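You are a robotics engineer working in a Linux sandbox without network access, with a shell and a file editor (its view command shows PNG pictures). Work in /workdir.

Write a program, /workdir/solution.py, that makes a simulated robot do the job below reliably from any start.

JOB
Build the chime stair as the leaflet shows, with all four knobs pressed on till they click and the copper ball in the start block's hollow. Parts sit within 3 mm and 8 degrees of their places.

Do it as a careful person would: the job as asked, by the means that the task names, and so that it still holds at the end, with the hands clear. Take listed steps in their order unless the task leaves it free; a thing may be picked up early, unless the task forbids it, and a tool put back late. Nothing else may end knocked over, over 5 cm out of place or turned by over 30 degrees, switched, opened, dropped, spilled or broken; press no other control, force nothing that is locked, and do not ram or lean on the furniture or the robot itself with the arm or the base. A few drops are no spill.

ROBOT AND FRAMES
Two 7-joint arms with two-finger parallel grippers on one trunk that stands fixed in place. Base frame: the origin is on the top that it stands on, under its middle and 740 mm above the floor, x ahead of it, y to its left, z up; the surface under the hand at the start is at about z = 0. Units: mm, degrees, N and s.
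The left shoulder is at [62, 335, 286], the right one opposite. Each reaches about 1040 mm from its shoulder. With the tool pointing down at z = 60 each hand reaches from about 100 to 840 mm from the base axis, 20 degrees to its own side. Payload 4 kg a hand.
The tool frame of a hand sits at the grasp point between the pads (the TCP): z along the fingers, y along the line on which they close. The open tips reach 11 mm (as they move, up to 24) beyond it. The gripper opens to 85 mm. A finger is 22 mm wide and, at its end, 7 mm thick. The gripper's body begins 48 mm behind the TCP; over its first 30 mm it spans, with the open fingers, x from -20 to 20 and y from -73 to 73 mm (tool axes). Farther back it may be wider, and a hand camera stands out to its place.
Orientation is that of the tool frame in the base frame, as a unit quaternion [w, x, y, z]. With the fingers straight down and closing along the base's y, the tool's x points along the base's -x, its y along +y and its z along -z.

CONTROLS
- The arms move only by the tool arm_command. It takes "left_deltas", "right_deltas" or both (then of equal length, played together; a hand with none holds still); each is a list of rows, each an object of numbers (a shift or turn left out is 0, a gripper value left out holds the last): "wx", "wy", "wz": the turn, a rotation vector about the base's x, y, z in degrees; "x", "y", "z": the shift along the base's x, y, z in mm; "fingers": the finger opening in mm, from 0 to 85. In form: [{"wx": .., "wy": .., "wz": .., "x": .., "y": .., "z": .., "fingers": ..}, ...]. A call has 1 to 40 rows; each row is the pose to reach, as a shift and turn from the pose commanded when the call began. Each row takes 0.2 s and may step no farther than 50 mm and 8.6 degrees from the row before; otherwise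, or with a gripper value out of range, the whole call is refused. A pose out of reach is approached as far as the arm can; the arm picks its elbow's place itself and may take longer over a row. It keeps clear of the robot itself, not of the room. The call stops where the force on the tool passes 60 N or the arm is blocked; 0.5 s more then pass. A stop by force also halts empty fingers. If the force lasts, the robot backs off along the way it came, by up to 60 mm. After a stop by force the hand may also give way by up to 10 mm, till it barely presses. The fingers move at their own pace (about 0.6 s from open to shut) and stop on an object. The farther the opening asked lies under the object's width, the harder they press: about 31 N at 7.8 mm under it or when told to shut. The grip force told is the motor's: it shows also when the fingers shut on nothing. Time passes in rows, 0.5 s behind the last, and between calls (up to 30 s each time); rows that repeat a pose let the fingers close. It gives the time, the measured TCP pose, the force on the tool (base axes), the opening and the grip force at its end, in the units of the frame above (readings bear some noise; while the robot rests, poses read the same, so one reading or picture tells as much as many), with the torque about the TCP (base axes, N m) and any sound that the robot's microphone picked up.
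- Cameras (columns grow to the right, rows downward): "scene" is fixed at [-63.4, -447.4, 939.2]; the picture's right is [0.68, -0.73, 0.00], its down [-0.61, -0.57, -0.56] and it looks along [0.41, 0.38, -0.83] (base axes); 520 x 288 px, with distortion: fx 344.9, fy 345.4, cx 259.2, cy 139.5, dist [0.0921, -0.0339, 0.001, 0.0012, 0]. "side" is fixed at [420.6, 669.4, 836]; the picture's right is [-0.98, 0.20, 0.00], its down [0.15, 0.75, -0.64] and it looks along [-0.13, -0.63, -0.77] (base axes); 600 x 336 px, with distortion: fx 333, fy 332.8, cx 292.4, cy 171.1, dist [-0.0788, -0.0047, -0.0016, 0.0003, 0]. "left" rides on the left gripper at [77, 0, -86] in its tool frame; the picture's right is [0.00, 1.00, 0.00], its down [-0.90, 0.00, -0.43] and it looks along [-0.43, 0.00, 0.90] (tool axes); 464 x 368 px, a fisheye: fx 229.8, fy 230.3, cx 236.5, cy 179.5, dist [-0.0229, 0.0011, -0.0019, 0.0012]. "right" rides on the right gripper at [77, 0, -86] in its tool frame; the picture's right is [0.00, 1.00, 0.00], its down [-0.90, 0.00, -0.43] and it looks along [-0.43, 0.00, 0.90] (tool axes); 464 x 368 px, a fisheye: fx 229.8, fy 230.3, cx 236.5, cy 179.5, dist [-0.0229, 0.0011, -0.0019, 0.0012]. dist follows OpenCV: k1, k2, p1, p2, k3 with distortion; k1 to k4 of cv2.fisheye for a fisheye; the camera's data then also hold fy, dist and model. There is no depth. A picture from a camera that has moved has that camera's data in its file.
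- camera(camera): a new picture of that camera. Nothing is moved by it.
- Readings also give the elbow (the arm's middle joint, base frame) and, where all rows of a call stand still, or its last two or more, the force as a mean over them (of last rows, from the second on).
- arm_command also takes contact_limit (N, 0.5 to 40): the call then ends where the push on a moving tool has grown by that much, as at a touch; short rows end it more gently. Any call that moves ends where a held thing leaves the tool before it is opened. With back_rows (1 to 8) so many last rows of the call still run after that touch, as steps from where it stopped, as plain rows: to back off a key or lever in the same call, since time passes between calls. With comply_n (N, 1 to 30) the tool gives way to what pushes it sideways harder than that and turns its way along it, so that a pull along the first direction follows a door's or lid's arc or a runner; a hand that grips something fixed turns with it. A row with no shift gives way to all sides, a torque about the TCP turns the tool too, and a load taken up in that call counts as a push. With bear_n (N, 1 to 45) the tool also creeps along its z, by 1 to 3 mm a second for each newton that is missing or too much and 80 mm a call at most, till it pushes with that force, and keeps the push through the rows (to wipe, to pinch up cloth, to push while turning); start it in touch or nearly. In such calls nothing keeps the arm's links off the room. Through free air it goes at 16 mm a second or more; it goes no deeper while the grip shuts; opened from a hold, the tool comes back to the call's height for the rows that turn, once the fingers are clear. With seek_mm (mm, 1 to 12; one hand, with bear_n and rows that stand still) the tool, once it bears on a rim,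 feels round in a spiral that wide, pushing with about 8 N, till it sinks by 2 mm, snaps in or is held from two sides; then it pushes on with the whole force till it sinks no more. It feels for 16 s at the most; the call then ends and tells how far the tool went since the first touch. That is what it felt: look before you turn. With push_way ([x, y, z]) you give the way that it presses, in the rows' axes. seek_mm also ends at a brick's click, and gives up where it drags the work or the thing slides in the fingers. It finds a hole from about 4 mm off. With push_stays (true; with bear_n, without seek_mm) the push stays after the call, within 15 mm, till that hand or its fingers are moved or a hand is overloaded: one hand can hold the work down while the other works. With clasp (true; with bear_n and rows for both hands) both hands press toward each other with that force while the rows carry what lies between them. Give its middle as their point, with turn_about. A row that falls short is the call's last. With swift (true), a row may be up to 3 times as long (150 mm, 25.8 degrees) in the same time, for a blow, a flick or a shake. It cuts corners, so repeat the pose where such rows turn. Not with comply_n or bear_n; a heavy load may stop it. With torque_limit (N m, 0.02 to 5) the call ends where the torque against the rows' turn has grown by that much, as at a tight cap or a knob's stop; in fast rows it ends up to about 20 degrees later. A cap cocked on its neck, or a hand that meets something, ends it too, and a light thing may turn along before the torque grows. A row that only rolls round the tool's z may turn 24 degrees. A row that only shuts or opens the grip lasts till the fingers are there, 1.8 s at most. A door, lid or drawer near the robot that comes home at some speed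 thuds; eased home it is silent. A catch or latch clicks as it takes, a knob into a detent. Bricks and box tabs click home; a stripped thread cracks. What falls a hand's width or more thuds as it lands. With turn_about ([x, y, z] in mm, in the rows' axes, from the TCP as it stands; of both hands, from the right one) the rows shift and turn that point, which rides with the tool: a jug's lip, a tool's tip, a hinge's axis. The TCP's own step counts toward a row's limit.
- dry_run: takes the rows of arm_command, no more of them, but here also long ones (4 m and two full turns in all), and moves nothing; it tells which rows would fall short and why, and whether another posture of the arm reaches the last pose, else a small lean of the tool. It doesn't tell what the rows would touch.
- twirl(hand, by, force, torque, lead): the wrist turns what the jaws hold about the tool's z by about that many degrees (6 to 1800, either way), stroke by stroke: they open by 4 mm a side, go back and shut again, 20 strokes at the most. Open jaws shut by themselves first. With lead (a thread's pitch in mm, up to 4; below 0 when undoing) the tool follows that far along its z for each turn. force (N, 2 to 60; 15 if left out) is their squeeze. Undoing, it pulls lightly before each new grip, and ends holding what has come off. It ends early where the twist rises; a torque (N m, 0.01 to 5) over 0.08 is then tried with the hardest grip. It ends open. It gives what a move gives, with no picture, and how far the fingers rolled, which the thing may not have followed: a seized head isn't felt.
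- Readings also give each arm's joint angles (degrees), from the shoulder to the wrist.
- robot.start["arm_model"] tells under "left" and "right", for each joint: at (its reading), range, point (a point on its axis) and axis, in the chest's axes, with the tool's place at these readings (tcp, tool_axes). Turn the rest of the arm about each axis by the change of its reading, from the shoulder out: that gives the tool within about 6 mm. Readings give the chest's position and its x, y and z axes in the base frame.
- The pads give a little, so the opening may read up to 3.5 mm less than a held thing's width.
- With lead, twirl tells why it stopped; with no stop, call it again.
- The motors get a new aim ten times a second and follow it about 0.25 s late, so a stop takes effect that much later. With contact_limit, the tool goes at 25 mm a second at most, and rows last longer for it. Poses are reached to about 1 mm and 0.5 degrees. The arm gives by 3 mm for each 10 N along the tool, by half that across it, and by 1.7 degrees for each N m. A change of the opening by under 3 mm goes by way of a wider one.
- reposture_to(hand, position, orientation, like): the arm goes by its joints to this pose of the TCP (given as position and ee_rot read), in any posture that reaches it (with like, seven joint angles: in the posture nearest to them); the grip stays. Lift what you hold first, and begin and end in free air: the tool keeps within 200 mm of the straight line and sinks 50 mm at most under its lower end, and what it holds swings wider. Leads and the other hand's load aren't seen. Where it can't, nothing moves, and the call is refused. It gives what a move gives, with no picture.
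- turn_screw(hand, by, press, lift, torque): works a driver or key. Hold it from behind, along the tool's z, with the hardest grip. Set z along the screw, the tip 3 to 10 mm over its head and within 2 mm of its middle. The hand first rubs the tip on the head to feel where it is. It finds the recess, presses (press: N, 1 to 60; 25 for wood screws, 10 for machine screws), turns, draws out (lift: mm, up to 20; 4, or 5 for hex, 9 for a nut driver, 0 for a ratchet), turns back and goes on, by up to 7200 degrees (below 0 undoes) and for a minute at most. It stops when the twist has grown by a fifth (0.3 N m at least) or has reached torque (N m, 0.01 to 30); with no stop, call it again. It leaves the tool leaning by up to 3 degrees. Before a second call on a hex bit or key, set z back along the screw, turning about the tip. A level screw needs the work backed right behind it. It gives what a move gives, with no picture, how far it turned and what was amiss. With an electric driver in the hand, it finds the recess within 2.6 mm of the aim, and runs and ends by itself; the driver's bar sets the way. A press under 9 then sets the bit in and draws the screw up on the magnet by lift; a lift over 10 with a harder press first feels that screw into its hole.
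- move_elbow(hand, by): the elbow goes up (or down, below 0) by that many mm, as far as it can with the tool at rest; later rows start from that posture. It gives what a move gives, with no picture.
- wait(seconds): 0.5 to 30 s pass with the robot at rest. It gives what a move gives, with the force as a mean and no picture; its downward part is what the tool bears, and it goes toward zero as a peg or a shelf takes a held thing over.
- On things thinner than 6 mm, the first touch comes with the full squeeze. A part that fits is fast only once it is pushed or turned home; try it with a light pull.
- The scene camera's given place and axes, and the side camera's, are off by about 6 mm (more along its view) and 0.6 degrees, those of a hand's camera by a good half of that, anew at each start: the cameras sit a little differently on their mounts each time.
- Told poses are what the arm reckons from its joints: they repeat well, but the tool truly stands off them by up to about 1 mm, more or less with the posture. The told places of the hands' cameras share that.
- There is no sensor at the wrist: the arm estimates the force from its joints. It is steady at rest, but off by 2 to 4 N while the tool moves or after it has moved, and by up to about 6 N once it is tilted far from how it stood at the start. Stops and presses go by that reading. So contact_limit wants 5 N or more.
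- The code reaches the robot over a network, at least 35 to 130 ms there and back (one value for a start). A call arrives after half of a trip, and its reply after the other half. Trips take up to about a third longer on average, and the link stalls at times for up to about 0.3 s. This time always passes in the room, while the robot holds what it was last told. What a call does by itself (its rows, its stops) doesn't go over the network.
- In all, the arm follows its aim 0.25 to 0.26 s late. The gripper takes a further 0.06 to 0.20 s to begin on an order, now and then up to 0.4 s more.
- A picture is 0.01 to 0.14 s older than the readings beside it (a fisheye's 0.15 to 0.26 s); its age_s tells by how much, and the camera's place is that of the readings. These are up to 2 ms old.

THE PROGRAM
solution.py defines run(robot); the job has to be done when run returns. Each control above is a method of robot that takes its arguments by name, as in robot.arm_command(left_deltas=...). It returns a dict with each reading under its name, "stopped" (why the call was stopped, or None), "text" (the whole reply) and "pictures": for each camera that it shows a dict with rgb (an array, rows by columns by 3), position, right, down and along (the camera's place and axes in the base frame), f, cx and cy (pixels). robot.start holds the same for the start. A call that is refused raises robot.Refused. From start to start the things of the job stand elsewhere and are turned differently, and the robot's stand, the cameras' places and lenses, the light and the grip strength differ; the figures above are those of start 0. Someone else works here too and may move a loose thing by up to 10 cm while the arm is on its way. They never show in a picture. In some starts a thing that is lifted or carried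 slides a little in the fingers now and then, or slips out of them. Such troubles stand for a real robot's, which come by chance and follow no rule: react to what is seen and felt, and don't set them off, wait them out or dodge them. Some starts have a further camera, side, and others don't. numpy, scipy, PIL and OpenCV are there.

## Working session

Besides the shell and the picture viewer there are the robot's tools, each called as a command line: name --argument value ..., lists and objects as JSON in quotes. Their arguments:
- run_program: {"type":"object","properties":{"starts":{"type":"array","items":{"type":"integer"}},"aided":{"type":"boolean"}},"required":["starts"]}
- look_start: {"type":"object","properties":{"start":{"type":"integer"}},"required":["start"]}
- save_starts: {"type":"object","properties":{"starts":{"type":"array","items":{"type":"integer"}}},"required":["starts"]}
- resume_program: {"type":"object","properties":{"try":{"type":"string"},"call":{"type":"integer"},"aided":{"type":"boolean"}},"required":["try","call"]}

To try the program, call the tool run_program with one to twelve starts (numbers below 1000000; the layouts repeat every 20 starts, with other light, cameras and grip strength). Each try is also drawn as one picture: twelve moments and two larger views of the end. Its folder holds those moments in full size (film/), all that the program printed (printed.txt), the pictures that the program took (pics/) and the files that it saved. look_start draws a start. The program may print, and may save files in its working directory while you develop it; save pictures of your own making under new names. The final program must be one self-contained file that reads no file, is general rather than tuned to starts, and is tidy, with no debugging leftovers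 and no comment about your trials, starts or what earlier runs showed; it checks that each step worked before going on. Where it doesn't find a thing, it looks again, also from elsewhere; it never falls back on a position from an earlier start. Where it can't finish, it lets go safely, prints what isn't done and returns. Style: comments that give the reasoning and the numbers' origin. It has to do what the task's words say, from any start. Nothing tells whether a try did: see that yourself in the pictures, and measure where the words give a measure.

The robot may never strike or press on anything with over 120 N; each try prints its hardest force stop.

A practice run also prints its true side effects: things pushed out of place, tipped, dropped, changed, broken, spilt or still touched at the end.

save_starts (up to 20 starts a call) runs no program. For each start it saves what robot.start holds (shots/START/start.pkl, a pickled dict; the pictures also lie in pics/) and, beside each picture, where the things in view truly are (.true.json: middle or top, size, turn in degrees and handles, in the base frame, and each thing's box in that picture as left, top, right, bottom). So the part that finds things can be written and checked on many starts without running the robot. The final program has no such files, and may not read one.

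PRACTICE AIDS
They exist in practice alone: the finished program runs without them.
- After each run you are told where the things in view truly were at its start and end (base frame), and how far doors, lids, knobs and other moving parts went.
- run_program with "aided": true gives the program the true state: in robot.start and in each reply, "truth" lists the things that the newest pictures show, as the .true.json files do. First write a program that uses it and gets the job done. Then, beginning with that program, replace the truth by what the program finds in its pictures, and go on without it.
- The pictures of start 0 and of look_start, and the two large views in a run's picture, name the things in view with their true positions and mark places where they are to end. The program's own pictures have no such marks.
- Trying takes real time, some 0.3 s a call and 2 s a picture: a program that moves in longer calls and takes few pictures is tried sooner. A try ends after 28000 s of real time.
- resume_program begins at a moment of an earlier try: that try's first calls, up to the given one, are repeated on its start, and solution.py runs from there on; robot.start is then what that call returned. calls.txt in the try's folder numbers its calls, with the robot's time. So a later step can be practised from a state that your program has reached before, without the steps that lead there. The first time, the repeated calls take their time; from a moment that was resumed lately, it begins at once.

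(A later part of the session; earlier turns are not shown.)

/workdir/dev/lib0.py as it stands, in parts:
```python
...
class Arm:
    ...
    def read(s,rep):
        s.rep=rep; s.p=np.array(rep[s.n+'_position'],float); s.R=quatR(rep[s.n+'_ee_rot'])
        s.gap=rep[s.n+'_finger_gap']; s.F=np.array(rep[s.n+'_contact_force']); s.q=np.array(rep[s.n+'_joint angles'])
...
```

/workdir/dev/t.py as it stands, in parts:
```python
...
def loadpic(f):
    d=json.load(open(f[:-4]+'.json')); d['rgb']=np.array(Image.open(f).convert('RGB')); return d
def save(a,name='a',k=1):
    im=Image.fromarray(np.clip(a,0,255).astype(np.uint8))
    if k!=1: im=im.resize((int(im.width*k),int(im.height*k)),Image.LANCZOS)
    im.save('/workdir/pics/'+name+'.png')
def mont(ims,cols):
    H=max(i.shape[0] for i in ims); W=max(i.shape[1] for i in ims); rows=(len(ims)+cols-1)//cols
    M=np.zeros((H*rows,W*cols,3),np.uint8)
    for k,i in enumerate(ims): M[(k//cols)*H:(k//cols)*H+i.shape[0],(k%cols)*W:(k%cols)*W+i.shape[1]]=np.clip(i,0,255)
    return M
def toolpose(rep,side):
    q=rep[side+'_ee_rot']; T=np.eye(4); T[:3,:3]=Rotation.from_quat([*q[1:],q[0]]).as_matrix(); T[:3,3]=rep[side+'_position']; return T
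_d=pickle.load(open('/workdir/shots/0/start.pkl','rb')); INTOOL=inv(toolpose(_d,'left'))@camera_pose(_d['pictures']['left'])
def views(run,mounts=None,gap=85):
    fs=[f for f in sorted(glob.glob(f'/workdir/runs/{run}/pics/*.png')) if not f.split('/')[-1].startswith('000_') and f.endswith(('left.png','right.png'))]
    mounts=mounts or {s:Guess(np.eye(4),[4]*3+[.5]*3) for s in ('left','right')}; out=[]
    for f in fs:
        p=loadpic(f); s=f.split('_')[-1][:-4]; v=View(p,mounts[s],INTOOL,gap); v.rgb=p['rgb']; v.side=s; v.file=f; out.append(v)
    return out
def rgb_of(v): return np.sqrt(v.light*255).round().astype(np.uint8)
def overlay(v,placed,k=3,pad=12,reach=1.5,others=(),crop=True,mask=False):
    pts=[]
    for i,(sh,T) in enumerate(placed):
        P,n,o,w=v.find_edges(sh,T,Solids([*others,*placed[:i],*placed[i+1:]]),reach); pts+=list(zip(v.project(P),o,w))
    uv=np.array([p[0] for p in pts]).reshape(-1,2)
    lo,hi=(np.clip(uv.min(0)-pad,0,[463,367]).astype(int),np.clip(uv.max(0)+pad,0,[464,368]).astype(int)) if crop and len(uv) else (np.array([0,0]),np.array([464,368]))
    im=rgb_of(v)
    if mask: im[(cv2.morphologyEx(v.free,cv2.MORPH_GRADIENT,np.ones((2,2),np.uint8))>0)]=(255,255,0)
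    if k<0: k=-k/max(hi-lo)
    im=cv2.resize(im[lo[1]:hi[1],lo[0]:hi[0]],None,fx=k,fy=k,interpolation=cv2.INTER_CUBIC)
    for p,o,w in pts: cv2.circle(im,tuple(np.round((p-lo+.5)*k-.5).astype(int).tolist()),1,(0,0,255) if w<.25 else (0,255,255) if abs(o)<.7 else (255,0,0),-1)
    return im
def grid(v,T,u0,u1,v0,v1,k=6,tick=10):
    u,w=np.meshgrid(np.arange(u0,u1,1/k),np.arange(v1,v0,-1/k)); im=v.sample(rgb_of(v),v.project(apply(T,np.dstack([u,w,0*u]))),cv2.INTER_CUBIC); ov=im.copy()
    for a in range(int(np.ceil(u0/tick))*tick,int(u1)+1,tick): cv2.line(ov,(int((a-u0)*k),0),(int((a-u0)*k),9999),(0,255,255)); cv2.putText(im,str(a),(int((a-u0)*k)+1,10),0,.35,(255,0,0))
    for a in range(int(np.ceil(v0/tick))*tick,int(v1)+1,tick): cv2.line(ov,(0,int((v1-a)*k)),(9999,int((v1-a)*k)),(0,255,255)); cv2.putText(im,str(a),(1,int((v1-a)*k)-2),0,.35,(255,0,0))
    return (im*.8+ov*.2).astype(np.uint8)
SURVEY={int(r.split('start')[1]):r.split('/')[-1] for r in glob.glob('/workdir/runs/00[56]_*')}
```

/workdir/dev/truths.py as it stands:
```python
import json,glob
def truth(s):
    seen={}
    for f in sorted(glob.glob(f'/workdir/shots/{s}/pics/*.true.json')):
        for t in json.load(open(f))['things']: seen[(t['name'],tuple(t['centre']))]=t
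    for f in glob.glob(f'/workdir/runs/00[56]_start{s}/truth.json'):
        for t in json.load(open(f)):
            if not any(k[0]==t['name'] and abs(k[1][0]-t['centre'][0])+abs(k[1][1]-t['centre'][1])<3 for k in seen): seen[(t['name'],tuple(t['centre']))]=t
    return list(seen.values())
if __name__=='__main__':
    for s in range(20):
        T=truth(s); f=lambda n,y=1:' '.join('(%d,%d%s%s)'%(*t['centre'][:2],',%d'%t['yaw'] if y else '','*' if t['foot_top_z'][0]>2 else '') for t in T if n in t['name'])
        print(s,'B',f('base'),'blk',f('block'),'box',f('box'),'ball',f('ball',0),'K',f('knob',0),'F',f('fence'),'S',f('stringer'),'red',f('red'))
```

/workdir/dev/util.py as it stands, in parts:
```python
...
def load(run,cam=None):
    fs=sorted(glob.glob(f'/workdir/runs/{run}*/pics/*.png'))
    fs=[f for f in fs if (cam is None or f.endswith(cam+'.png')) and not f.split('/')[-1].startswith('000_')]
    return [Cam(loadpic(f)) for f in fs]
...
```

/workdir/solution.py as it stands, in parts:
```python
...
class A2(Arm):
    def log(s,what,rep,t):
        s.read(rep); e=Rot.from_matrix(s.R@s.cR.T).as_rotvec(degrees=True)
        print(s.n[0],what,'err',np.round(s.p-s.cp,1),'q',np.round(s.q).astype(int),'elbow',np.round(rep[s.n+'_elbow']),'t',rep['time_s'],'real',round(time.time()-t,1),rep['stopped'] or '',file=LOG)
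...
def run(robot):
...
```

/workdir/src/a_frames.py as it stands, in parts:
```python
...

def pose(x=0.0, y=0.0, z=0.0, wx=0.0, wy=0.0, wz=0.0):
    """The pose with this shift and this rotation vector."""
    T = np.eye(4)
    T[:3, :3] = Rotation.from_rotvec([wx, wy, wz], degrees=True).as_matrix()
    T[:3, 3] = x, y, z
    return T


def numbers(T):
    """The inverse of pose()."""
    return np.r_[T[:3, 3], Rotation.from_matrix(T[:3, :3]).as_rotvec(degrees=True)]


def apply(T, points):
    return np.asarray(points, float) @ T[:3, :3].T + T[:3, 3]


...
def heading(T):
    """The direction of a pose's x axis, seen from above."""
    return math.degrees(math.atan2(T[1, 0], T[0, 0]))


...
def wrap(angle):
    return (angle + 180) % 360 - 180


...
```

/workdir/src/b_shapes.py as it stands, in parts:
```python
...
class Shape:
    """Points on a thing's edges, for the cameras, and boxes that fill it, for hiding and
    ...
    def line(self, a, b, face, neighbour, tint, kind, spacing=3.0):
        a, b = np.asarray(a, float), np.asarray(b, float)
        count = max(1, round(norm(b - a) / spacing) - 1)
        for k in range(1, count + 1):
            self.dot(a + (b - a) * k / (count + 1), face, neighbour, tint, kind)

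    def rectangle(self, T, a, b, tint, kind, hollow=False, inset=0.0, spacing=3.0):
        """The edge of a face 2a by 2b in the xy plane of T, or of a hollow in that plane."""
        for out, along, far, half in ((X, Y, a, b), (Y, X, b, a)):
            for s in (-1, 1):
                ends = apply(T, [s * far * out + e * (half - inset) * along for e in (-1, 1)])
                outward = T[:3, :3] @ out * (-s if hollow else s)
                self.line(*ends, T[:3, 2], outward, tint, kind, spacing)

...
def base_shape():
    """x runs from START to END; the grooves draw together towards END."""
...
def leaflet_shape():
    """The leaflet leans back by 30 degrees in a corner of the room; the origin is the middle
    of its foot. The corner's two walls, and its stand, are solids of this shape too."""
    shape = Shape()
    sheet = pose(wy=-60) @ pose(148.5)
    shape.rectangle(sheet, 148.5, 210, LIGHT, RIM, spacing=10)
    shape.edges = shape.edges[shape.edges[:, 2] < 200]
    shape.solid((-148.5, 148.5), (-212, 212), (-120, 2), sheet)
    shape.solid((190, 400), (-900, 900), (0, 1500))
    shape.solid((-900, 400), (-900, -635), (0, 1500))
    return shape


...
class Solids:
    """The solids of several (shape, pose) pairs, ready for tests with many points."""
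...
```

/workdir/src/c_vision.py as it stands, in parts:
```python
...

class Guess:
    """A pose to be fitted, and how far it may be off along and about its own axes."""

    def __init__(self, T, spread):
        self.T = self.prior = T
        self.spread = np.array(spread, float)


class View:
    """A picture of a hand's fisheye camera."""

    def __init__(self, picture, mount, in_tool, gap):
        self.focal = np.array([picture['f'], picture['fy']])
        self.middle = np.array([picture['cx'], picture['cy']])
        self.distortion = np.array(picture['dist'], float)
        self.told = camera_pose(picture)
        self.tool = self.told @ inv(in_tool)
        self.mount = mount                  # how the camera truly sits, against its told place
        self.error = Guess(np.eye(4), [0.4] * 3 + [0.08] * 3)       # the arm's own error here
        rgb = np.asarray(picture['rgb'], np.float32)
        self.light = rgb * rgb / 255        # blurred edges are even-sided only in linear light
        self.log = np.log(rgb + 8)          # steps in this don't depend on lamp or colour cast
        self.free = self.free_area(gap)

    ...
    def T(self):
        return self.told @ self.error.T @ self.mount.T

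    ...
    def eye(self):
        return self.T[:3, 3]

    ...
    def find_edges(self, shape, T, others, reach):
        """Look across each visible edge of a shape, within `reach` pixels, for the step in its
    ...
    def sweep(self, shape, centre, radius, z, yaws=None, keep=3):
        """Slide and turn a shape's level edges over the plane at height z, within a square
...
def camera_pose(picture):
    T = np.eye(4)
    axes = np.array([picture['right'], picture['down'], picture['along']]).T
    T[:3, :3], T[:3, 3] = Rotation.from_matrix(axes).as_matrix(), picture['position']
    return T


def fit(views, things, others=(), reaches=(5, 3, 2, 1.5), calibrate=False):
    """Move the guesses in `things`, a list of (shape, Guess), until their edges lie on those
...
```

```bash
cd /workdir && sed -i 's/shape.solid((-148.5, 148.5), (-212, 212), (-120, 2), sheet)/shape.solid((-148.5, 148.5), (-210, 210), (-120, 0), sheet)/' src/b_shapes.py && cat > /tmp/v.py <<'E'
exec(open('/workdir/dev/t.py').read())
for s in range(5):
    d=pickle.load(open(f'/workdir/shots/{s}/start.pkl','rb'))
    print(s,[numbers(inv(toolpose(d,k))@camera_pose(d['pictures'][k])) for k in ('left','right')])
cal=pickle.load(open('/workdir/dev/cal.pkl','rb'))
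for s in (1,2,3,4): print(s,numbers(cal[s][0]),numbers(cal[s][1]))
E
python3 /tmp/v.py; cat runs/004_start0/calls.txt | head -20; grep -n "reposture" runs/006_start1[0-9]/calls.txt | cut -c1-150 | head -4; cat runs/004_start0/printed.txt | head -30
```

```text
0 [array([ 76.9 ,  -1.15, -85.4 , -20.05, -20.03,  88.39]), array([ 76.53,  -0.25, -85.55, -20.04, -19.95,  88.4 ])]
1 [array([ 77.8 ,   0.4 , -85.6 , -20.  , -19.98,  88.34]), array([ 78.23,   0.16, -85.36, -19.96, -19.97,  88.41])]
2 [array([ 76.6 ,  -1.3 , -85.4 , -19.92, -19.94,  88.36]), array([ 76.63,  -0.3 , -85.85, -19.87, -19.91,  88.38])]
3 [array([ 77.57,   1.28, -85.25, -20.15, -19.99,  88.44]), array([ 76.9 ,   0.3 , -85.8 , -20.09, -20.02,  88.39])]
4 [array([ 77.3 ,   0.7 , -85.2 , -20.03, -19.94,  88.29]), array([ 76.9 ,   0.55, -85.8 , -20.01, -19.91,  88.38])]
1 [ 4.51  0.68 -1.7  -0.19  0.26  0.43] [-3.78  5.25 -2.88 -0.12  0.09 -0.27]
2 [ 2.75 -1.68 -1.41 -0.02  0.06  0.12] [-1.04  4.07  5.24 -0.05  0.25  0.04]
3 [-0.12  0.36 -2.01 -0.45 -0.21 -0.11] [-2.57 -0.48 -3.72 -0.25  0.08  0.12]
4 [-3.05 -0.48 -2.01 -0.16  0.03 -0.06] [-0.34  0.7   4.67 -0.1  -0.01  0.14]
1 3.2 s reposture_to
2 7.9 s reposture_to
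3 9.9 s arm_command
4 11.4 s wait
5 12.4 s arm_command
6 14.0 s wait
7 14.7 s arm_command
8 15.5 s arm_command
9 16.2 s arm_command
10 17.0 s arm_command
11 17.8 s arm_command
12 18.5 s arm_command
13 19.3 s arm_command
14 20.1 s arm_command
15 20.8 s arm_command
16 21.6 s arm_command
17 22.3 s arm_command
18 23.1 s arm_command
19 23.9 s arm_command
20 24.6 s arm_command
runs/006_start10/calls.txt:1:1 9.9 s reposture_to
runs/006_start10/calls.txt:2:2 14.1 s reposture_to
runs/006_start13/calls.txt:1:1 4.2 s reposture_to
runs/006_start13/calls.txt:2:2 9.2 s reposture_to
like [ -0.   5.   0. 111.   0.  64. 120.]
l post err [-0.5 -0.2  0.2] [ 0.11 -0.2   0.26] F [ 3.1 -0.7  1.4] q [ -2   5  -2 111   0  64 120] t 3.2 real 5.3 
like [  0.   5.   0. 111.   0.  64. 120.]
r post err [0.  0.1 0.4] [ 0.1  -0.06  0.16] F [-2.  -0.6 -1. ] q [ -2   5  -2 110   0  64 120] t 7.9 real 7.4 
l to [330  50 150] err [-0.4 -0.8 -0.5] [ 0.32 -0.    0.16] F [2.8 0.3 1.6] q [ 50  22   6 111  -3  47  46] t 9.9 real 3.8 
l wait err [ 0.  -0.2  0.1] [ 0.24 -0.08  0.08] F [2.4 0.8 0.5] q [ 50  22   6 111  -3  47  47] t 11.4 real 1.0 
l to [330  50 100] err [ 0.  -0.6 -0.3] [ 0.16 -0.    0.08] F [ 1.2 -1.1  1.9] q [ 49  28   5 114  -3  38  47] t 12.4 real 1.5 
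l wait err [-0.1 -0.5 -0.2] [ 0.24 -0.08  0.08] F [ 1.1 -0.8  0.9] q [ 49  28   5 114  -3  38  47] t 14.0 real 3.1 
l to [330.3  50.  100. ] err [-0.4 -0.5 -0.3] [ 0.16 -0.    0.08] F [ 1.1 -0.9  1.1] q [ 49  28   5 114  -3  38  47] t 14.7 real 1.5 
l to [330.6  50.  100. ] err [0.  0.2 0. ] [ 0.16 -0.    0.08] F [ 0.8 -0.9  0.8] q [ 49  28   5 114  -3  38  47] t 15.5 real 0.6 
l to [330.9  50.  100. ] err [-0.3  0.2  0. ] [ 0.24 -0.08  0.08] F [ 1.  -0.9  1. ] q [ 49  28   5 114  -3  38  47] t 16.2 real 1.8 
l to [330.6  50.  100. ] err [0.  0.2 0. ] [ 0.24 -0.08  0.08] F [ 1.2 -0.8  1. ] q [ 49  28   5 114  -3  38  47] t 17.0 real 2.0 
l to [330.3  50.  100. ] err [0.3 0.2 0. ] [ 0.24 -0.08  0.08] F [ 1.4 -0.6  1. ] q [ 49  28   5 114  -3  38  47] t 17.8 real 0.7 
l to [330.3  50.3 100. ] err [ 0.3 -0.1  0. ] [ 0.24 -0.08  0.08] F [ 1.4 -0.5  0.9] q [ 49  28   5 114  -3  38  47] t 18.5 real 1.0 
l to [330.3  50.6 100. ] err [ 0.3 -0.4  0. ] [ 0.16 -0.    0.08] F [ 1.5 -0.6  1. ] q [ 49  28   5 114  -3  38  47] t 19.3 real 1.1 
l to [330.3  50.3 100. ] err [ 0.3 -0.1  0. ] [ 0.24 -0.08  0.08] F [ 1.2 -0.4  0.9] q [ 49  28   5 114  -3  38  47] t 20.1 real 1.7 
l to [330.3  50.3  99.5] err [ 0.3 -0.1  0.5] [ 0.24 -0.08  0.08] F [ 1.1 -0.2  0.9] q [ 49  28   5 114  -3  38  47] t 20.8 real 1.1 
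l to [330.3  50.3  96.5] err [ 0.3 -0.3  0.2] [ 0.16 -0.    0.08] F [ 1.6  0.2 -0.1] q [ 49  28   4 114  -3  38  47] t 21.6 real 1.0 
l to [330.3  50.3  93.5] err [ 0.1  0.1 -0.4] [ 0.16 -0.    0.08] F [2.1 1.4 1.4] q [ 49  29   4 115  -3  37  47] t 22.3 real 0.6 
l to [330.3  50.3  93.5] err [0.2 0.  0.1] [ 0.24 -0.08 -0.22] F [2.3 1.2 0.5] q [ 49  29   4 115  -3  37  47] t 23.1 real 0.5 
l to [330.3  50.3  93.5] err [ 0.2 -0.1  0.1] [0.16 0.   0.05] F [2.1 0.8 0.4] q [ 49  29   5 115  -3  37  47] t 23.9 real 0.7 
l to [330.3  50.3  93.5] err [ 0.1 -0.1  0.1] [ 0.16  0.   -0.14] F [1.9 0.4 0.8] q [ 49  29   4 115  -3  37  47] t 24.6 real 1.2 
l to [330  50 150] err [ 0.  -0.7  0.4] [ 0.08 -0.08 -0.22] F [ 0.8 -0.1 -0.1] q [ 49  22   4 111  -2  47  46] t 25.6 real 2.3 
l to [330  50 100] err [0.4 0.4 0.2] [ 0.16  0.   -0.14] F [ 1.4 -0.6  1.5] q [ 49  28   4 114  -2  38  46] t 27.1 real 1.8 
l to [330  50 150] err [-0.2  0.5  0.3] [ 0.16 -0.16 -0.22] F [ 1.7 -0.5  0.8] q [ 50  22   5 111  -2  47  46] t 28.5 real 2.1 
l to [330 300 200] err [-0.1  0.6  0.5] [-0.23  0.    0.11] F [3.1 0.4 2.1] q [ 34   3  30 126  -2  52  -3] t 31.4 real 4.2 
l to [330   0 200] err [-0.3  0.1 -0.2] [0.23 0.04 0.15] F [ 1.2 -0.9  1.9] q [ 64  23  19 100  -8  59 -63] t 33.7 real 4.7 
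l to [330   0 200] err [-0.1  0.1  0.1] [-0.   -0.16 -0.16] F [ 1.8 -0.1  0.7] q [ 46  22  -6 100   3  58  36] t 37.0 real 6.2 
l to [250  30  70] err [-0.4 -0.2  0. ] [ 0.08 -0.24  0.16] F [ 1.8 -1.4  1.9] q [ 54  29  -4 122   5  29  27] t 38.4 real 2.1 
l to [250  30  35] err [-0.1  0.1 11. ] [ 0.08 -0.24  0.16] F [ 1.7 -0.5  2.5] q [ 55  32  -4 123   6  24  27] t 41.0 real 5.1 stopped in row 10 (left hand): the force on the tool changed by as much as was asked; the commanded pose now lies on the row's line, as far along as the tool got
```

```bash
cd /workdir && cat > /tmp/v.py <<'E'
exec(open('/workdir/dev/t.py').read())
import re
for s in (1,3):
    V=views(SURVEY[s]); L=open(f'/workdir/runs/{SURVEY[s]}/log.txt').read().split('\n')
    num=lambda t:np.array([float(x) for x in t.split()])
    P=[]
    for l in L:
        m=re.match(r'(.) (post|to \[(.*?)\]) err \[(.*?)\]',l)
        if m: P.append((m[1],(num(m[3]) if m[3] else np.array([370,230 if m[1]=='l' else -230,260]))+num(m[4])))
    for v,k in zip(V,[0,1,2,3,4,5,6,8,10,11,12,13,15]):
        Rt=v.told[:3,:3]@INTOOL[:3,:3].T
        print(s,v.side,P[k][0],(v.told[:3,3]-P[k][1])@Rt, numbers(v.told)[3:].round(0))
E
python3 /tmp/v.py; cat runs/005_start1/pics/004_left.json
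```

```text
1 left l [ 76.6    1.56 -85.22] [  0. 176.  40.]
1 right r [ 78.15  -0.08 -85.16] [155.  -0.  -0.]
1 right r [ 78.37  -0.15 -84.95] [155.  -0.  -0.]
1 left l [ 78.23   0.45 -85.27] [105. 122.  28.]
1 left l [ 76.43   1.21 -85.43] [  3. 175.  40.]
1 left l [ 75.59  -0.14 -85.58] [ 102. -126.  -28.]
1 left l [ 76.79  -1.37 -85.4 ] [152. -29.  -6.]
1 left l [ 76.41   1.09 -85.6 ] [  0. 175.  40.]
1 right r [ 78.37  -0.07 -84.98] [121. 103.  23.]
1 right r [ 78.24  -0.27 -84.88] [155.   1.  -0.]
1 right r [ 77.66  -0.51 -85.21] [ 122. -101.  -23.]
1 right r [ 77.66   0.19 -85.14] [  31. -168.  -38.]
1 right r [ 78.08  -0.17 -85.11] [154.   0.   0.]
3 left l [ 75.71   0.21 -85.8 ] [   0. -175.  -40.]
3 right r [ 77.29  -0.33 -85.44] [155.  -0.  -0.]
3 right r [ 77.25  -0.09 -85.78] [155.  -0.   0.]
3 left l [ 77.44   1.32 -85.56] [113. 114.  26.]
3 left l [ 75.85   0.9  -85.67] [ 14. 173.  39.]
3 left l [ 75.75  -1.32 -85.6 ] [  94. -133.  -30.]
3 left l [ 77.89  -1.31 -85.62] [150. -39.  -9.]
3 left l [ 75.52   0.8  -85.16] [  0. 175.  40.]
3 right r [ 77.12   0.36 -85.92] [110. 117.  27.]
3 right r [ 77.43  -0.2  -85.67] [154.  18.   4.]
3 right r [ 76.73  -0.43 -85.79] [132. -87. -20.]
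3 right r [ 76.6   -0.18 -85.8 ] [  49. -162.  -37.]
3 right r [ 77.29  -0.13 -85.62] [155.  -0.  -0.]
{"position": [368.7, 153.5, 345.1], "right": [-1.0, 0.0007, -0.001], "down": [0.0002, 0.9027, 0.4303], "along": [0.0012, 0.4303, -0.9027], "f": 229.8, "cx": 236.5, "cy": 179.5, "fy": 230.3, "dist": [-0.0229, 0.0011, -0.0019, 0.0012], "model": "fisheye", "age_s": 0.237}
```

```bash
cd /workdir
python3 - <<'E'
import re
p='/workdir/src/c_vision.py'; s=open(p).read()
s=s.replace('''    def __init__(self, picture, mount, in_tool, gap):
''','''    def __init__(self, picture, tcp, mount, gap):
''')
s=s.replace('''        self.told = camera_pose(picture)
        self.tool = self.told @ inv(in_tool)
''','''        # The camera's axes are told more finely than the tool's; the place is the tool's.
        axes = np.array([picture['right'], picture['down'], picture['along']]).T
        self.tool = placed(tcp, Rotation.from_matrix(axes @ CAMERA[:3, :3].T))
''')
s=s.replace("return self.told @ self.error.T @ self.mount.T","return self.tool @ CAMERA @ self.error.T @ self.mount.T")
s=re.sub(r"def camera_pose\(picture\):.*?return T\n\n\n","",s,flags=re.S)
s=s.replace('''class Guess:''','''CAMERA = pose(77, 0, -86, wy=-25.5) @ pose(wz=90)       # a hand camera, in its tool's frame


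class Guess:''',1)
open(p,'w').write(s)
p='/workdir/src/a_frames.py'; s=open(p).read()
s=s.replace('''def pose(x=0.0, y=0.0, z=0.0, wx=0.0, wy=0.0, wz=0.0):
    """The pose with this shift and this rotation vector."""
    T = np.eye(4)
    T[:3, :3] = Rotation.from_rotvec([wx, wy, wz], degrees=True).as_matrix()
    T[:3, 3] = x, y, z
    return T
''','''def placed(position, rotation):
    T = np.eye(4)
    T[:3, :3], T[:3, 3] = rotation.as_matrix(), position
    return T


def pose(x=0.0, y=0.0, z=0.0, wx=0.0, wy=0.0, wz=0.0):
    """The pose with this shift and this rotation vector."""
    return placed((x, y, z), Rotation.from_rotvec([wx, wy, wz], degrees=True))
''')
open(p,'w').write(s)
p='/workdir/dev/t.py'; s=open(p).read()
s=re.sub(r"_d=pickle.load.*?return out\n",'''def views(run,mounts=None,gap=85):
    import re,os
    fs=[f for f in sorted(glob.glob(f'/workdir/runs/{run}/pics/*.png')) if not f.split('/')[-1].startswith('000_') and f.endswith(('left.png','right.png'))]
    mounts=mounts or {s:Guess(np.eye(4),[4]*3+[.5]*3) for s in ('left','right')}; out=[]; P=[]
    if run[:3] in ('005','006'):
        num=lambda t:np.array([float(x) for x in t.split()])
        for l in open(f'/workdir/runs/{run}/log.txt'):
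            m=re.match(r'(.) (post|to \\[(.*?)\\]) err \\[(.*?)\\]',l)
            if m: P.append((num(m[3]) if m[3] else np.array([370,230 if m[1]=='l' else -230,260]))+num(m[4]))
        P=[P[k] for k in [0,1,2,3,4,5,6,8,10,11,12,13,15]]
    for i,f in enumerate(fs):
        p=loadpic(f); s=f.split('_')[-1][:-4]; A=np.array([p['right'],p['down'],p['along']]).T
        v=View(p,P[i] if P else p['position']-A@CAMERA[:3,:3].T@CAMERA[:3,3],mounts[s],gap); v.side=s; v.file=f; out.append(v)
    return out
def calviews(s):
    cal=pickle.load(open('/workdir/dev/cal.pkl','rb'))[s]
    return views(SURVEY[s] if s else '003_start0',{k:Guess(cal[i],[.3]*3+[.05]*3) for i,k in enumerate(('left','right'))}),cal
''',s,flags=re.S)
open(p,'w').write(s)
E
cat > /tmp/v.py <<'E'
exec(open('/workdir/dev/t.py').read())
print(CAMERA)
B=base_shape(); LF=leaflet_shape(); cal={}
for s in [0]+sorted(SURVEY):
    V=views(SURVEY[s] if s else '003_start0'); tb=[x for x in truth(s) if 'base' in x['name']][0]
    sets=(V[3:7],V[8:12]) if s else (V[:7],V[16:23]); out=[]
    for vs in sets:
        g=Guess(pose(*tb['centre'][:2],0,wz=tb['yaw']),[10,10,.01,.01,.01,3]); r=fit(vs,[(B,g)],reaches=(12,10,8,5,3,2,1.5,1.5),calibrate=True)
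        out+=[(g.T[:2,3]-tb['centre'][:2]).round(1),round(wrap(heading(g.T)-tb['yaw']),2),np.std([numbers(v.error.T) for v in vs],0)]
    l=[]
    for v in V[:2] if s else V[:7]:
        for T in v.sweep(LF,(520,50),250,0,yaws=(-3,0,3),keep=2):
            gl=Guess(T,[10,10,1,.3,.3,2]); rl=fit(V[:2] if s else V[:7],[(LF,gl)],reaches=(8,5,3,2))[0]; l.append((rl[0]*rl[1],rl[0],gl.T))
    l.sort(key=lambda a:-a[0])
    print(s,*out,'LF',[(round(a[0]),round(float(a[1]),2)) for a in l[:3]],numbers(l[0][2])[[0,1,5]].round())
    cal[s]=(sets[0][0].mount.T,sets[1][0].mount.T,g.T,l[0][2])
pickle.dump(cal,open('/workdir/dev/cal.pkl','wb'))
V,c=calviews(4)
save(mont([overlay(v,[(LF,c[3]),(B,c[2])],1.5,crop=False,mask=True) for v in (V[0],V[1],V[3],V[5])],2))
E
python3 /tmp/v.py
```

```text
[[  0.    -0.9   -0.43  77.  ]
 [  1.     0.     0.     0.  ]
 [  0.    -0.43   0.9  -86.  ]
 [  0.     0.     0.     1.  ]]
0 [-0.3 -1.3] -0.2 [0.3  0.23 0.24 0.05 0.04 0.08] [-0.4  0.1] -0.23 [0.28 0.2  0.28 0.03 0.02 0.11] LF [(147, 0.78), (146, 0.78), (142, 0.76)] [539.  11.   1.]
1 [0.4 0.1] 0.65 [0.11 0.08 0.04 0.03 0.02 0.08] [0.4 0.1] -0.05 [0.07 0.17 0.27 0.01 0.03 0.05] LF [(57, 0.72), (54, 0.7), (33, 0.45)] [538. -13.  -1.]
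2 [-0.1 -0.7] -0.4 [0.13 0.22 0.02 0.03 0.05 0.06] [ 0.2 -0.1] -0.63 [0.16 0.19 0.1  0.04 0.01 0.07] LF [(53, 0.68), (52, 0.67), (35, 0.47)] [542. -57.  -0.]
3 [0.5 0.2] -0.49 [0.08 0.09 0.06 0.03 0.03 0.04] [0.3 0.9] -0.46 [0.11 0.08 0.11 0.03 0.01 0.04] LF [(67, 0.83), (67, 0.83), (20, 0.38)] [536. -16.   2.]
4 [0.2 0.1] -0.13 [0.03 0.11 0.19 0.02 0.02 0.06] [-0.2  0.3] 0.1 [0.07 0.11 0.1  0.02 0.02 0.07] LF [(69, 0.87), (69, 0.87), (33, 0.45)] [533. -74.  -1.]
5 [ 0.2 -0.5] 0.0 [0.09 0.06 0.18 0.02 0.01 0.06] [-0.1  0.1] 0.05 [0.06 0.07 0.03 0.02 0.02 0.07] LF [(78, 0.96), (78, 0.96), (37, 0.47)] [485. -48.  -2.]
7 [-0.2 -0.2] 0.16 [0.1  0.08 0.15 0.03 0.02 0.05] [-0.3  0.1] 0.41 [0.03 0.02 0.16 0.01 0.02 0.07] LF [(77, 0.96), (77, 0.96), (13, 0.28)] [534. -21.  -0.]
8 [-0.3 -0.1] 0.1 [0.05 0.06 0.14 0.02 0.03 0.05] [-0.5 -0.7] 0.31 [0.1  0.06 0.1  0.01 0.03 0.11] LF [(77, 0.96), (77, 0.96), (36, 0.71)] [483.  23.   2.]
9 [0.3 0.3] 0.06 [0.04 0.04 0.07 0.02 0.   0.08] [ 0.7 -0.2] -0.13 [0.08 0.03 0.05 0.02 0.03 0.03] LF [(64, 0.84), (64, 0.84), (27, 0.75)] [531.  97.   1.]
10 [0.2 0.7] 0.5 [0.09 0.06 0.04 0.01 0.04 0.07] [0.8 0.3] 0.58 [0.12 0.2  0.27 0.02 0.03 0.06] LF [(34, 0.93), (33, 0.9), (30, 0.62)] [537. 194.   1.]
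13 [-0.4 -0. ] -0.21 [0.07 0.05 0.06 0.03 0.02 0.06] [-0.8 -0.2] 0.33 [0.03 0.03 0.03 0.05 0.03 0.02] LF [(75, 0.94), (75, 0.94), (31, 0.7)] [536.  80.  -1.]
16 [ 1.  -0.6] 0.23 [0.05 0.08 0.05 0.03 0.02 0.02] [ 0.4 -0.3] 0.39 [0.12 0.08 0.06 0.01 0.02 0.05] LF [(71, 0.92), (71, 0.92), (30, 0.8)] [540. 113.   0.]
17 [0.5 0. ] -0.07 [0.08 0.07 0.1  0.03 0.02 0.06] [0.1 0.3] -0.0 [0.06 0.04 0.03 0.02 0.02 0.05] LF [(71, 0.91), (70, 0.9), (70, 0.9)] [ 531. -107.   -0.]
18 [-0.1 -0.2] -0.31 [0.14 0.06 0.03 0.02 0.01 0.03] [0.6 1.4] -0.48 [0.16 0.04 0.13 0.01 0.02 0.06] LF [(77, 0.96), (77, 0.96), (39, 0.5)] [493.  20.   0.]
19 [ 0.5 -0.2] 0.39 [0.16 0.17 0.38 0.02 0.04 0.05] [-0.  -0.1] 0.28 [0.02 0.03 0.04 0.03 0.02 0.06] LF [(74, 0.96), (74, 0.96), (35, 0.65)] [ 530. -104.   -0.]
```

View /workdir/pics/a.png

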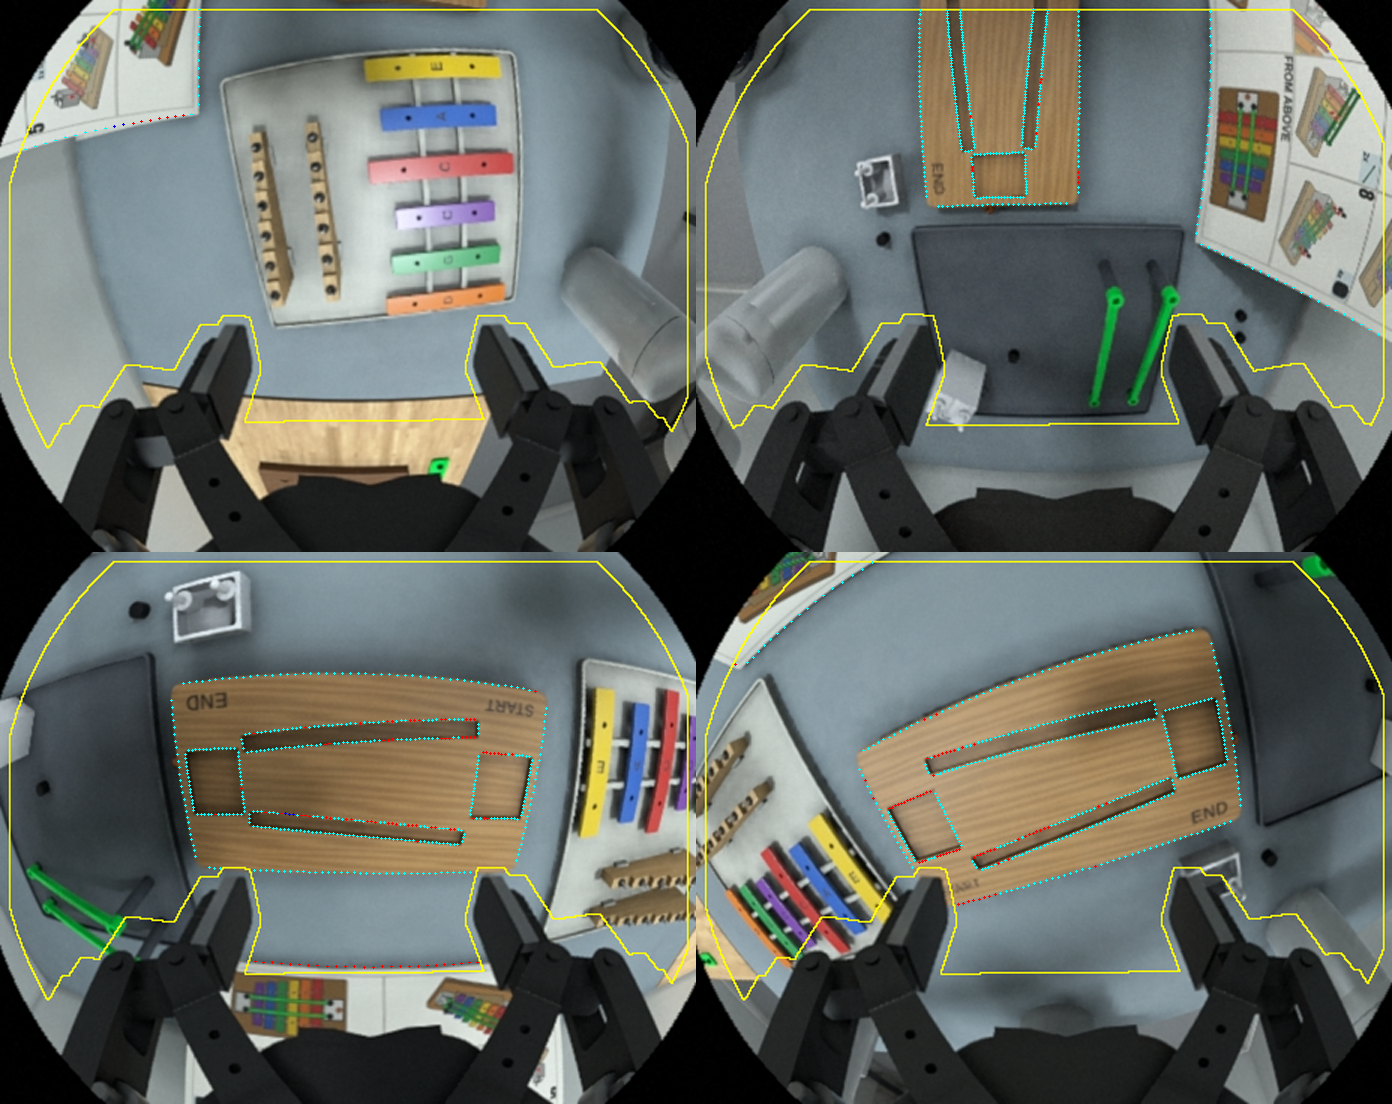

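```bash
cd /workdir && cat > /tmp/v.py <<'E'
exec(open('/workdir/dev/t.py').read())
ims=[]
for s in (2,13,5,10):
    V,c=calviews(s)
    for v in (V[1],V[2],V[12]):
        ims.append(grid(v,pose(),50,850,-800,-50,k=.55,tick=100))
save(mont(ims,3).astype(np.uint8),'a')
E
python3 /tmp/v.py
```

```text
(no output)
```

View /workdir/pics/a.png

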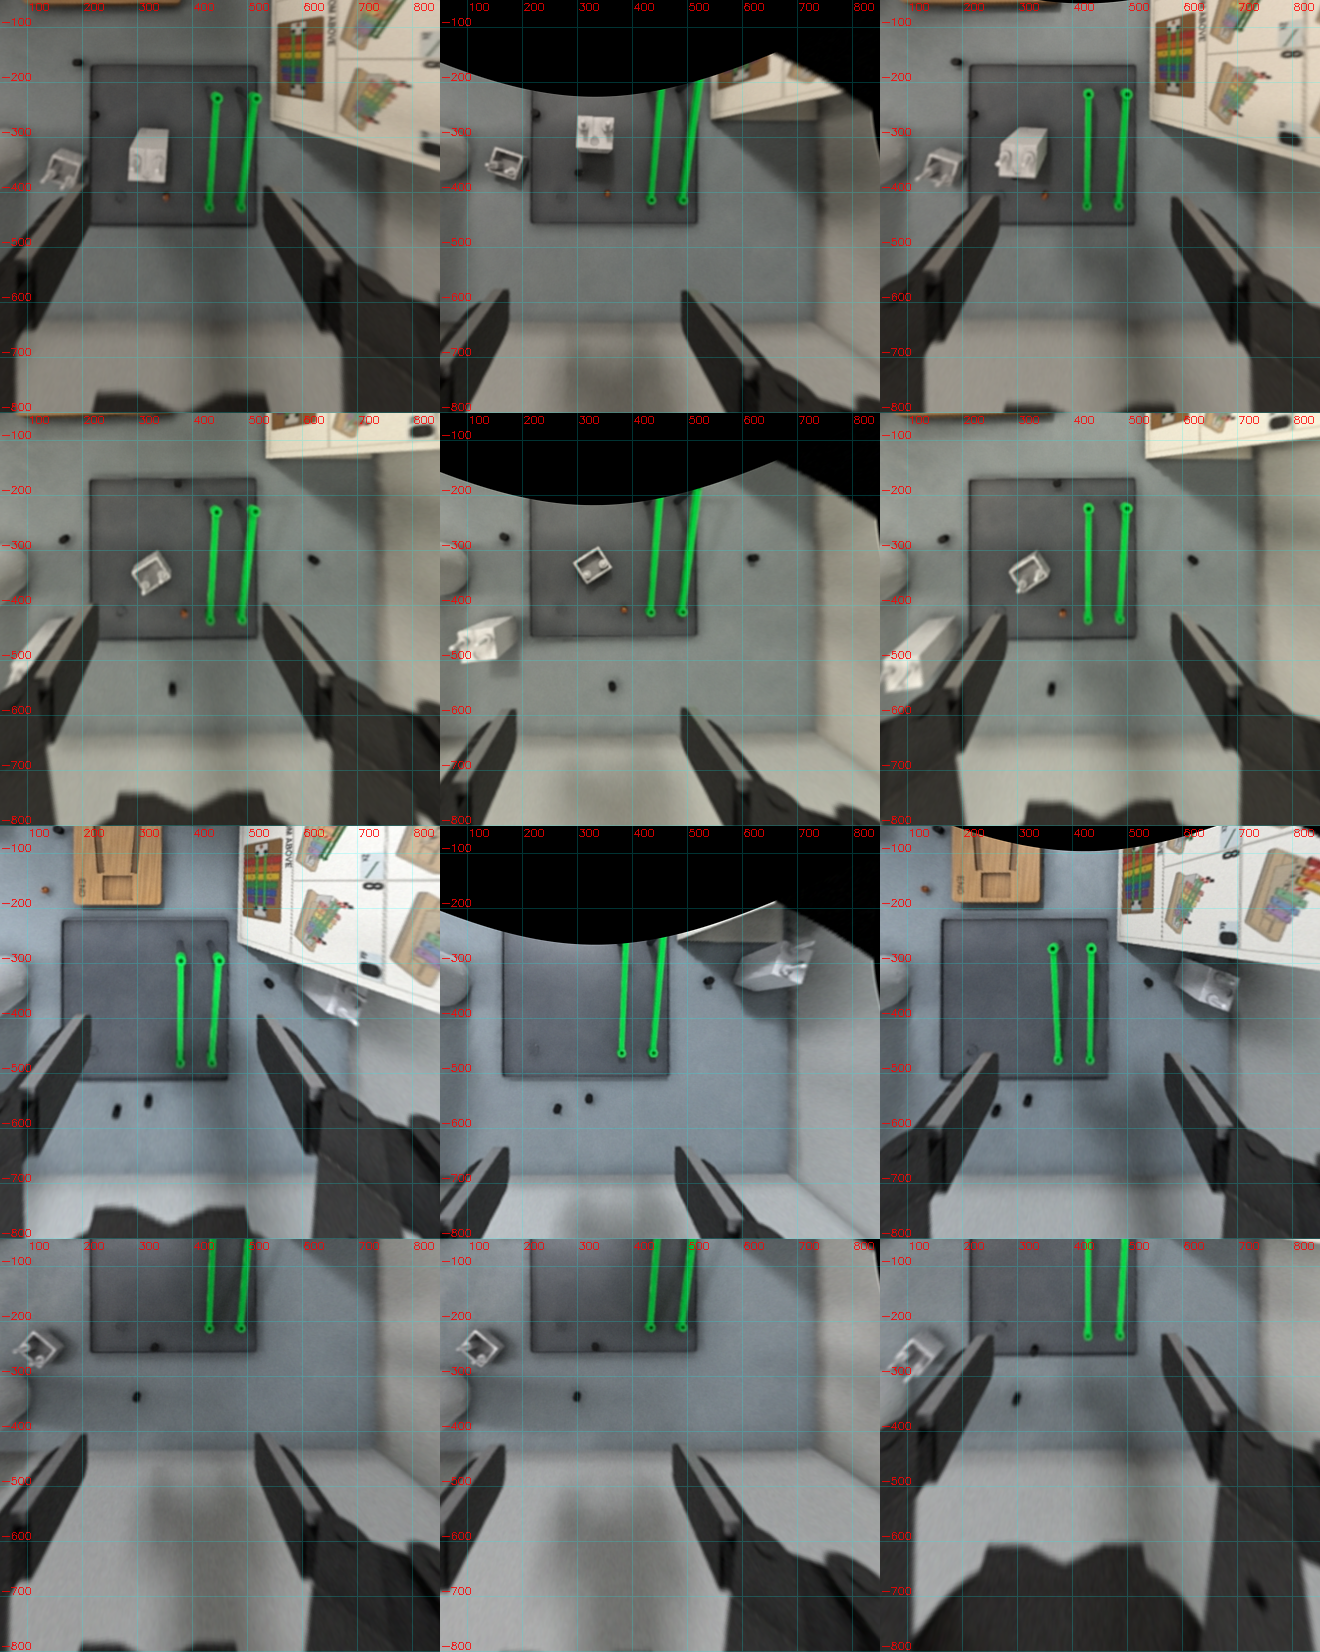

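```bash
cd /workdir && cat > /tmp/v.py <<'E'
exec(open('/workdir/dev/t.py').read())
from scipy.optimize import minimize
def edgefit(V,build,p0,T,spread):
    # parameters by minimising robust edge misfit with pose refit
    def cost(p):
        sh=build(p); g=Guess(T,spread); fit(V,[(sh,g)],reaches=(5,3,2)); c=0;n=0
        for v in V:
            _,_,o,w=v.find_edges(sh,g.T,Solids([]),2); c+=(w*np.exp(-o*o/.5)).sum(); n+=len(o)
        cost.T=g.T; return -c/n
    r=minimize(cost,p0,method='Nelder-Mead',options=dict(initial_simplex=np.vstack([p0,p0+np.eye(len(p0))*1.5]),xatol=.1,fatol=1e-3,maxfev=90)); cost(r.x); print(r.x,r.fun,numbers(cost.T)); return build(r.x),cost.T
def tray(p,tint):
    s=Shape(); s.rectangle(pose(z=p[2]),p[0],p[1],tint,OUTLINE,inset=8,spacing=8)
    for an,a,b in ((0,p[0],p[1]),(90,p[1],p[0]),(180,p[0],p[1]),(270,p[1],p[0])):
        S=pose(wz=an); s.line(*apply(S,[(a,-b+8,0),(a,b-8,0)]),S[:3,0],-Z,tint,OUTLINE,8)
    return s
V,c=calviews(4)
sh,T=edgefit([V[i] for i in (1,2,3,4,6,8,9,10,12)],lambda p:tray(p,DARK),np.array([150.,143,10]),pose(367,-413),[5,5,.01,.01,.01,1])
sh2,T2=edgefit([V[i] for i in (0,3,4,5,7,8,9,10)],lambda p:tray(p,LIGHT),np.array([140.,150,10]),pose(352,230,wz=7),[9,9,.01,.01,.01,1])
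ims=[overlay(V[1],[(sh,T)],-600),overlay(V[0],[(sh2,T2)],-600)]
V,c=calviews(0); B=c[2]
# side walls of groove / pocket, rectified
ims+=[grid(V[0],B@GROOVES[0]@pose(0,6.35,-SEAT,wx=90),-20,20,0,30,k=12,tick=5),grid(V[0],B@GROOVES[1]@pose(0,6.35,-SEAT,wx=90),-20,20,0,30,k=12,tick=5)]
print([ (i,apply(inv(B),v.eye).round()) for i,v in enumerate(V[:7]+V[16:23])])
save(mont(ims,2))
E
python3 /tmp/v.py
```

```text
[148.21 143.63  11.09] -0.6929702936257678 [ 365.5  -408.77   -0.      0.      0.      0.04]
[151.94 142.18  13.56] -0.49016701037997373 [351.18 236.45   0.    -0.    -0.     6.91]
[(0, array([ -1., -54., 247.])), (1, array([ 32., -35., 218.])), (2, array([ 49.,  -2., 217.])), (3, array([ 40.,  34., 238.])), (4, array([113.,  -8., 189.])), (5, array([  -9., -125.,  180.])), (6, array([  7.,   5., 263.])), (7, array([  2., -55., 250.])), (8, array([-33., -35., 219.])), (9, array([-49.,  -1., 220.])), (10, array([-38.,  38., 239.])), (11, array([-114.,    4.,  191.])), (12, array([  -4., -127.,  181.])), (13, array([  4.,   7., 266.]))]
```

View /workdir/pics/a.png

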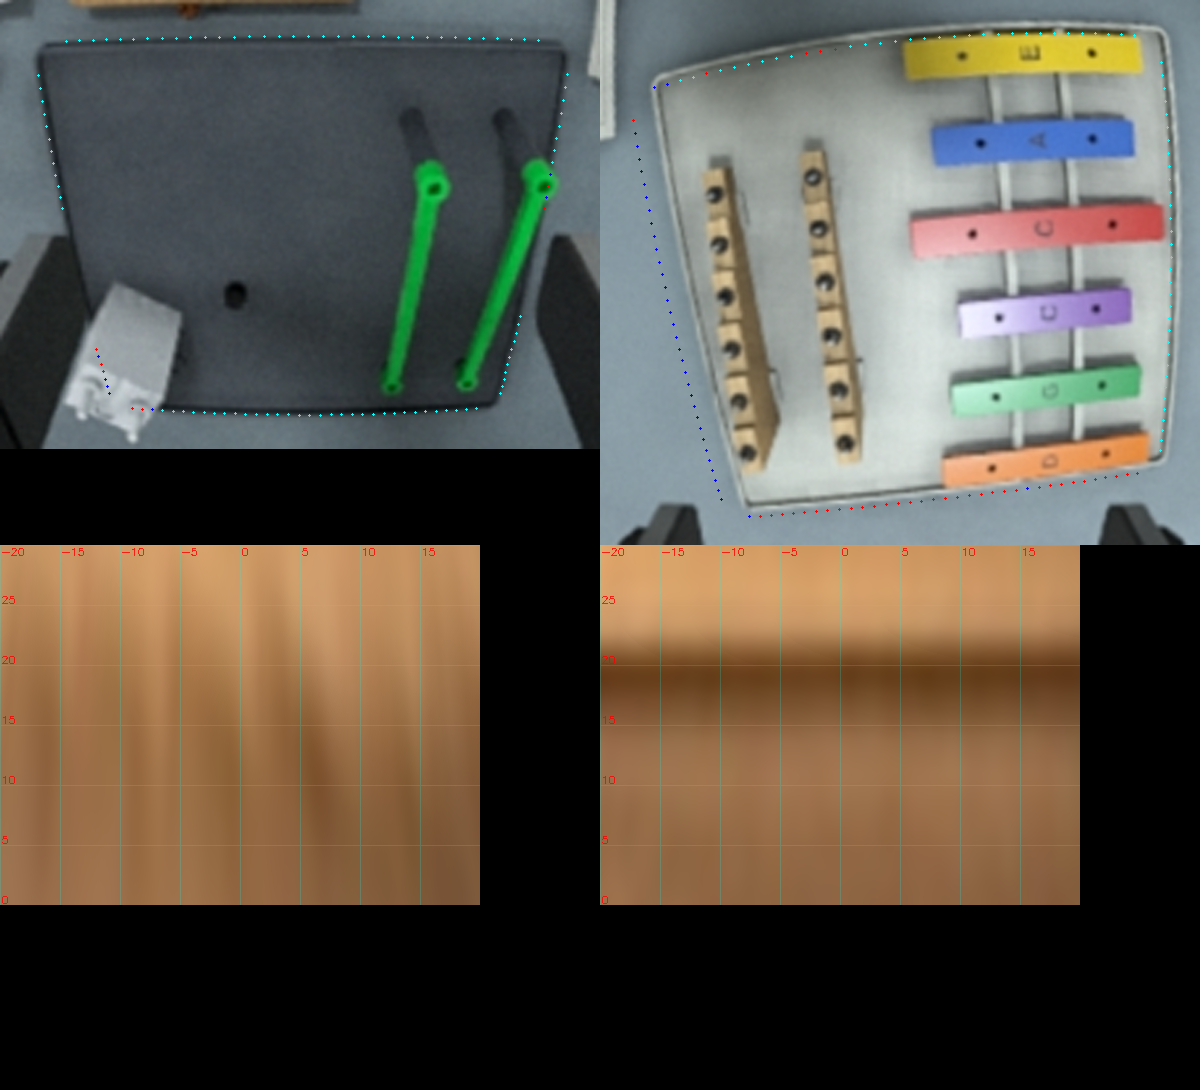

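```bash
cd /workdir && python3 - <<'E'
s=open('/tmp/v.py').read(); s=s[:s.index('V,c=calviews(4)')]
open('/workdir/dev/edgefit.py','w').write(s)
E
cat > /tmp/v.py <<'E'
exec(open('/workdir/dev/edgefit.py').read())
V,c=calviews(0)
sh,T=edgefit(V[28:40],lambda p:tray(p,DARK),np.array([148.,143.5,11]),pose(365.5,-309),[3,3,.01,.01,.01,1])
sh2,T2=edgefit(V[7:16],lambda p:tray(p,LIGHT),np.array([143.,148,11]),pose(347,298,wz=-1),[9,9,.01,.01,.01,1])
ims=[overlay(V[i],[(sh,T)],1.6,crop=False) for i in (33,36)]+[overlay(V[i],[(sh2,T2)],1.6,crop=False) for i in (10,13)]
save(mont(ims,2))
E
python3 /tmp/v.py
```

```text
[148.46 142.37  10.57] -0.5168181561236669 [ 364.27 -310.04    0.      0.     -0.      0.06]
[144.02 147.78  10.03] -0.36480027146070604 [348.95 300.64  -0.     0.     0.    -0.8 ]
```

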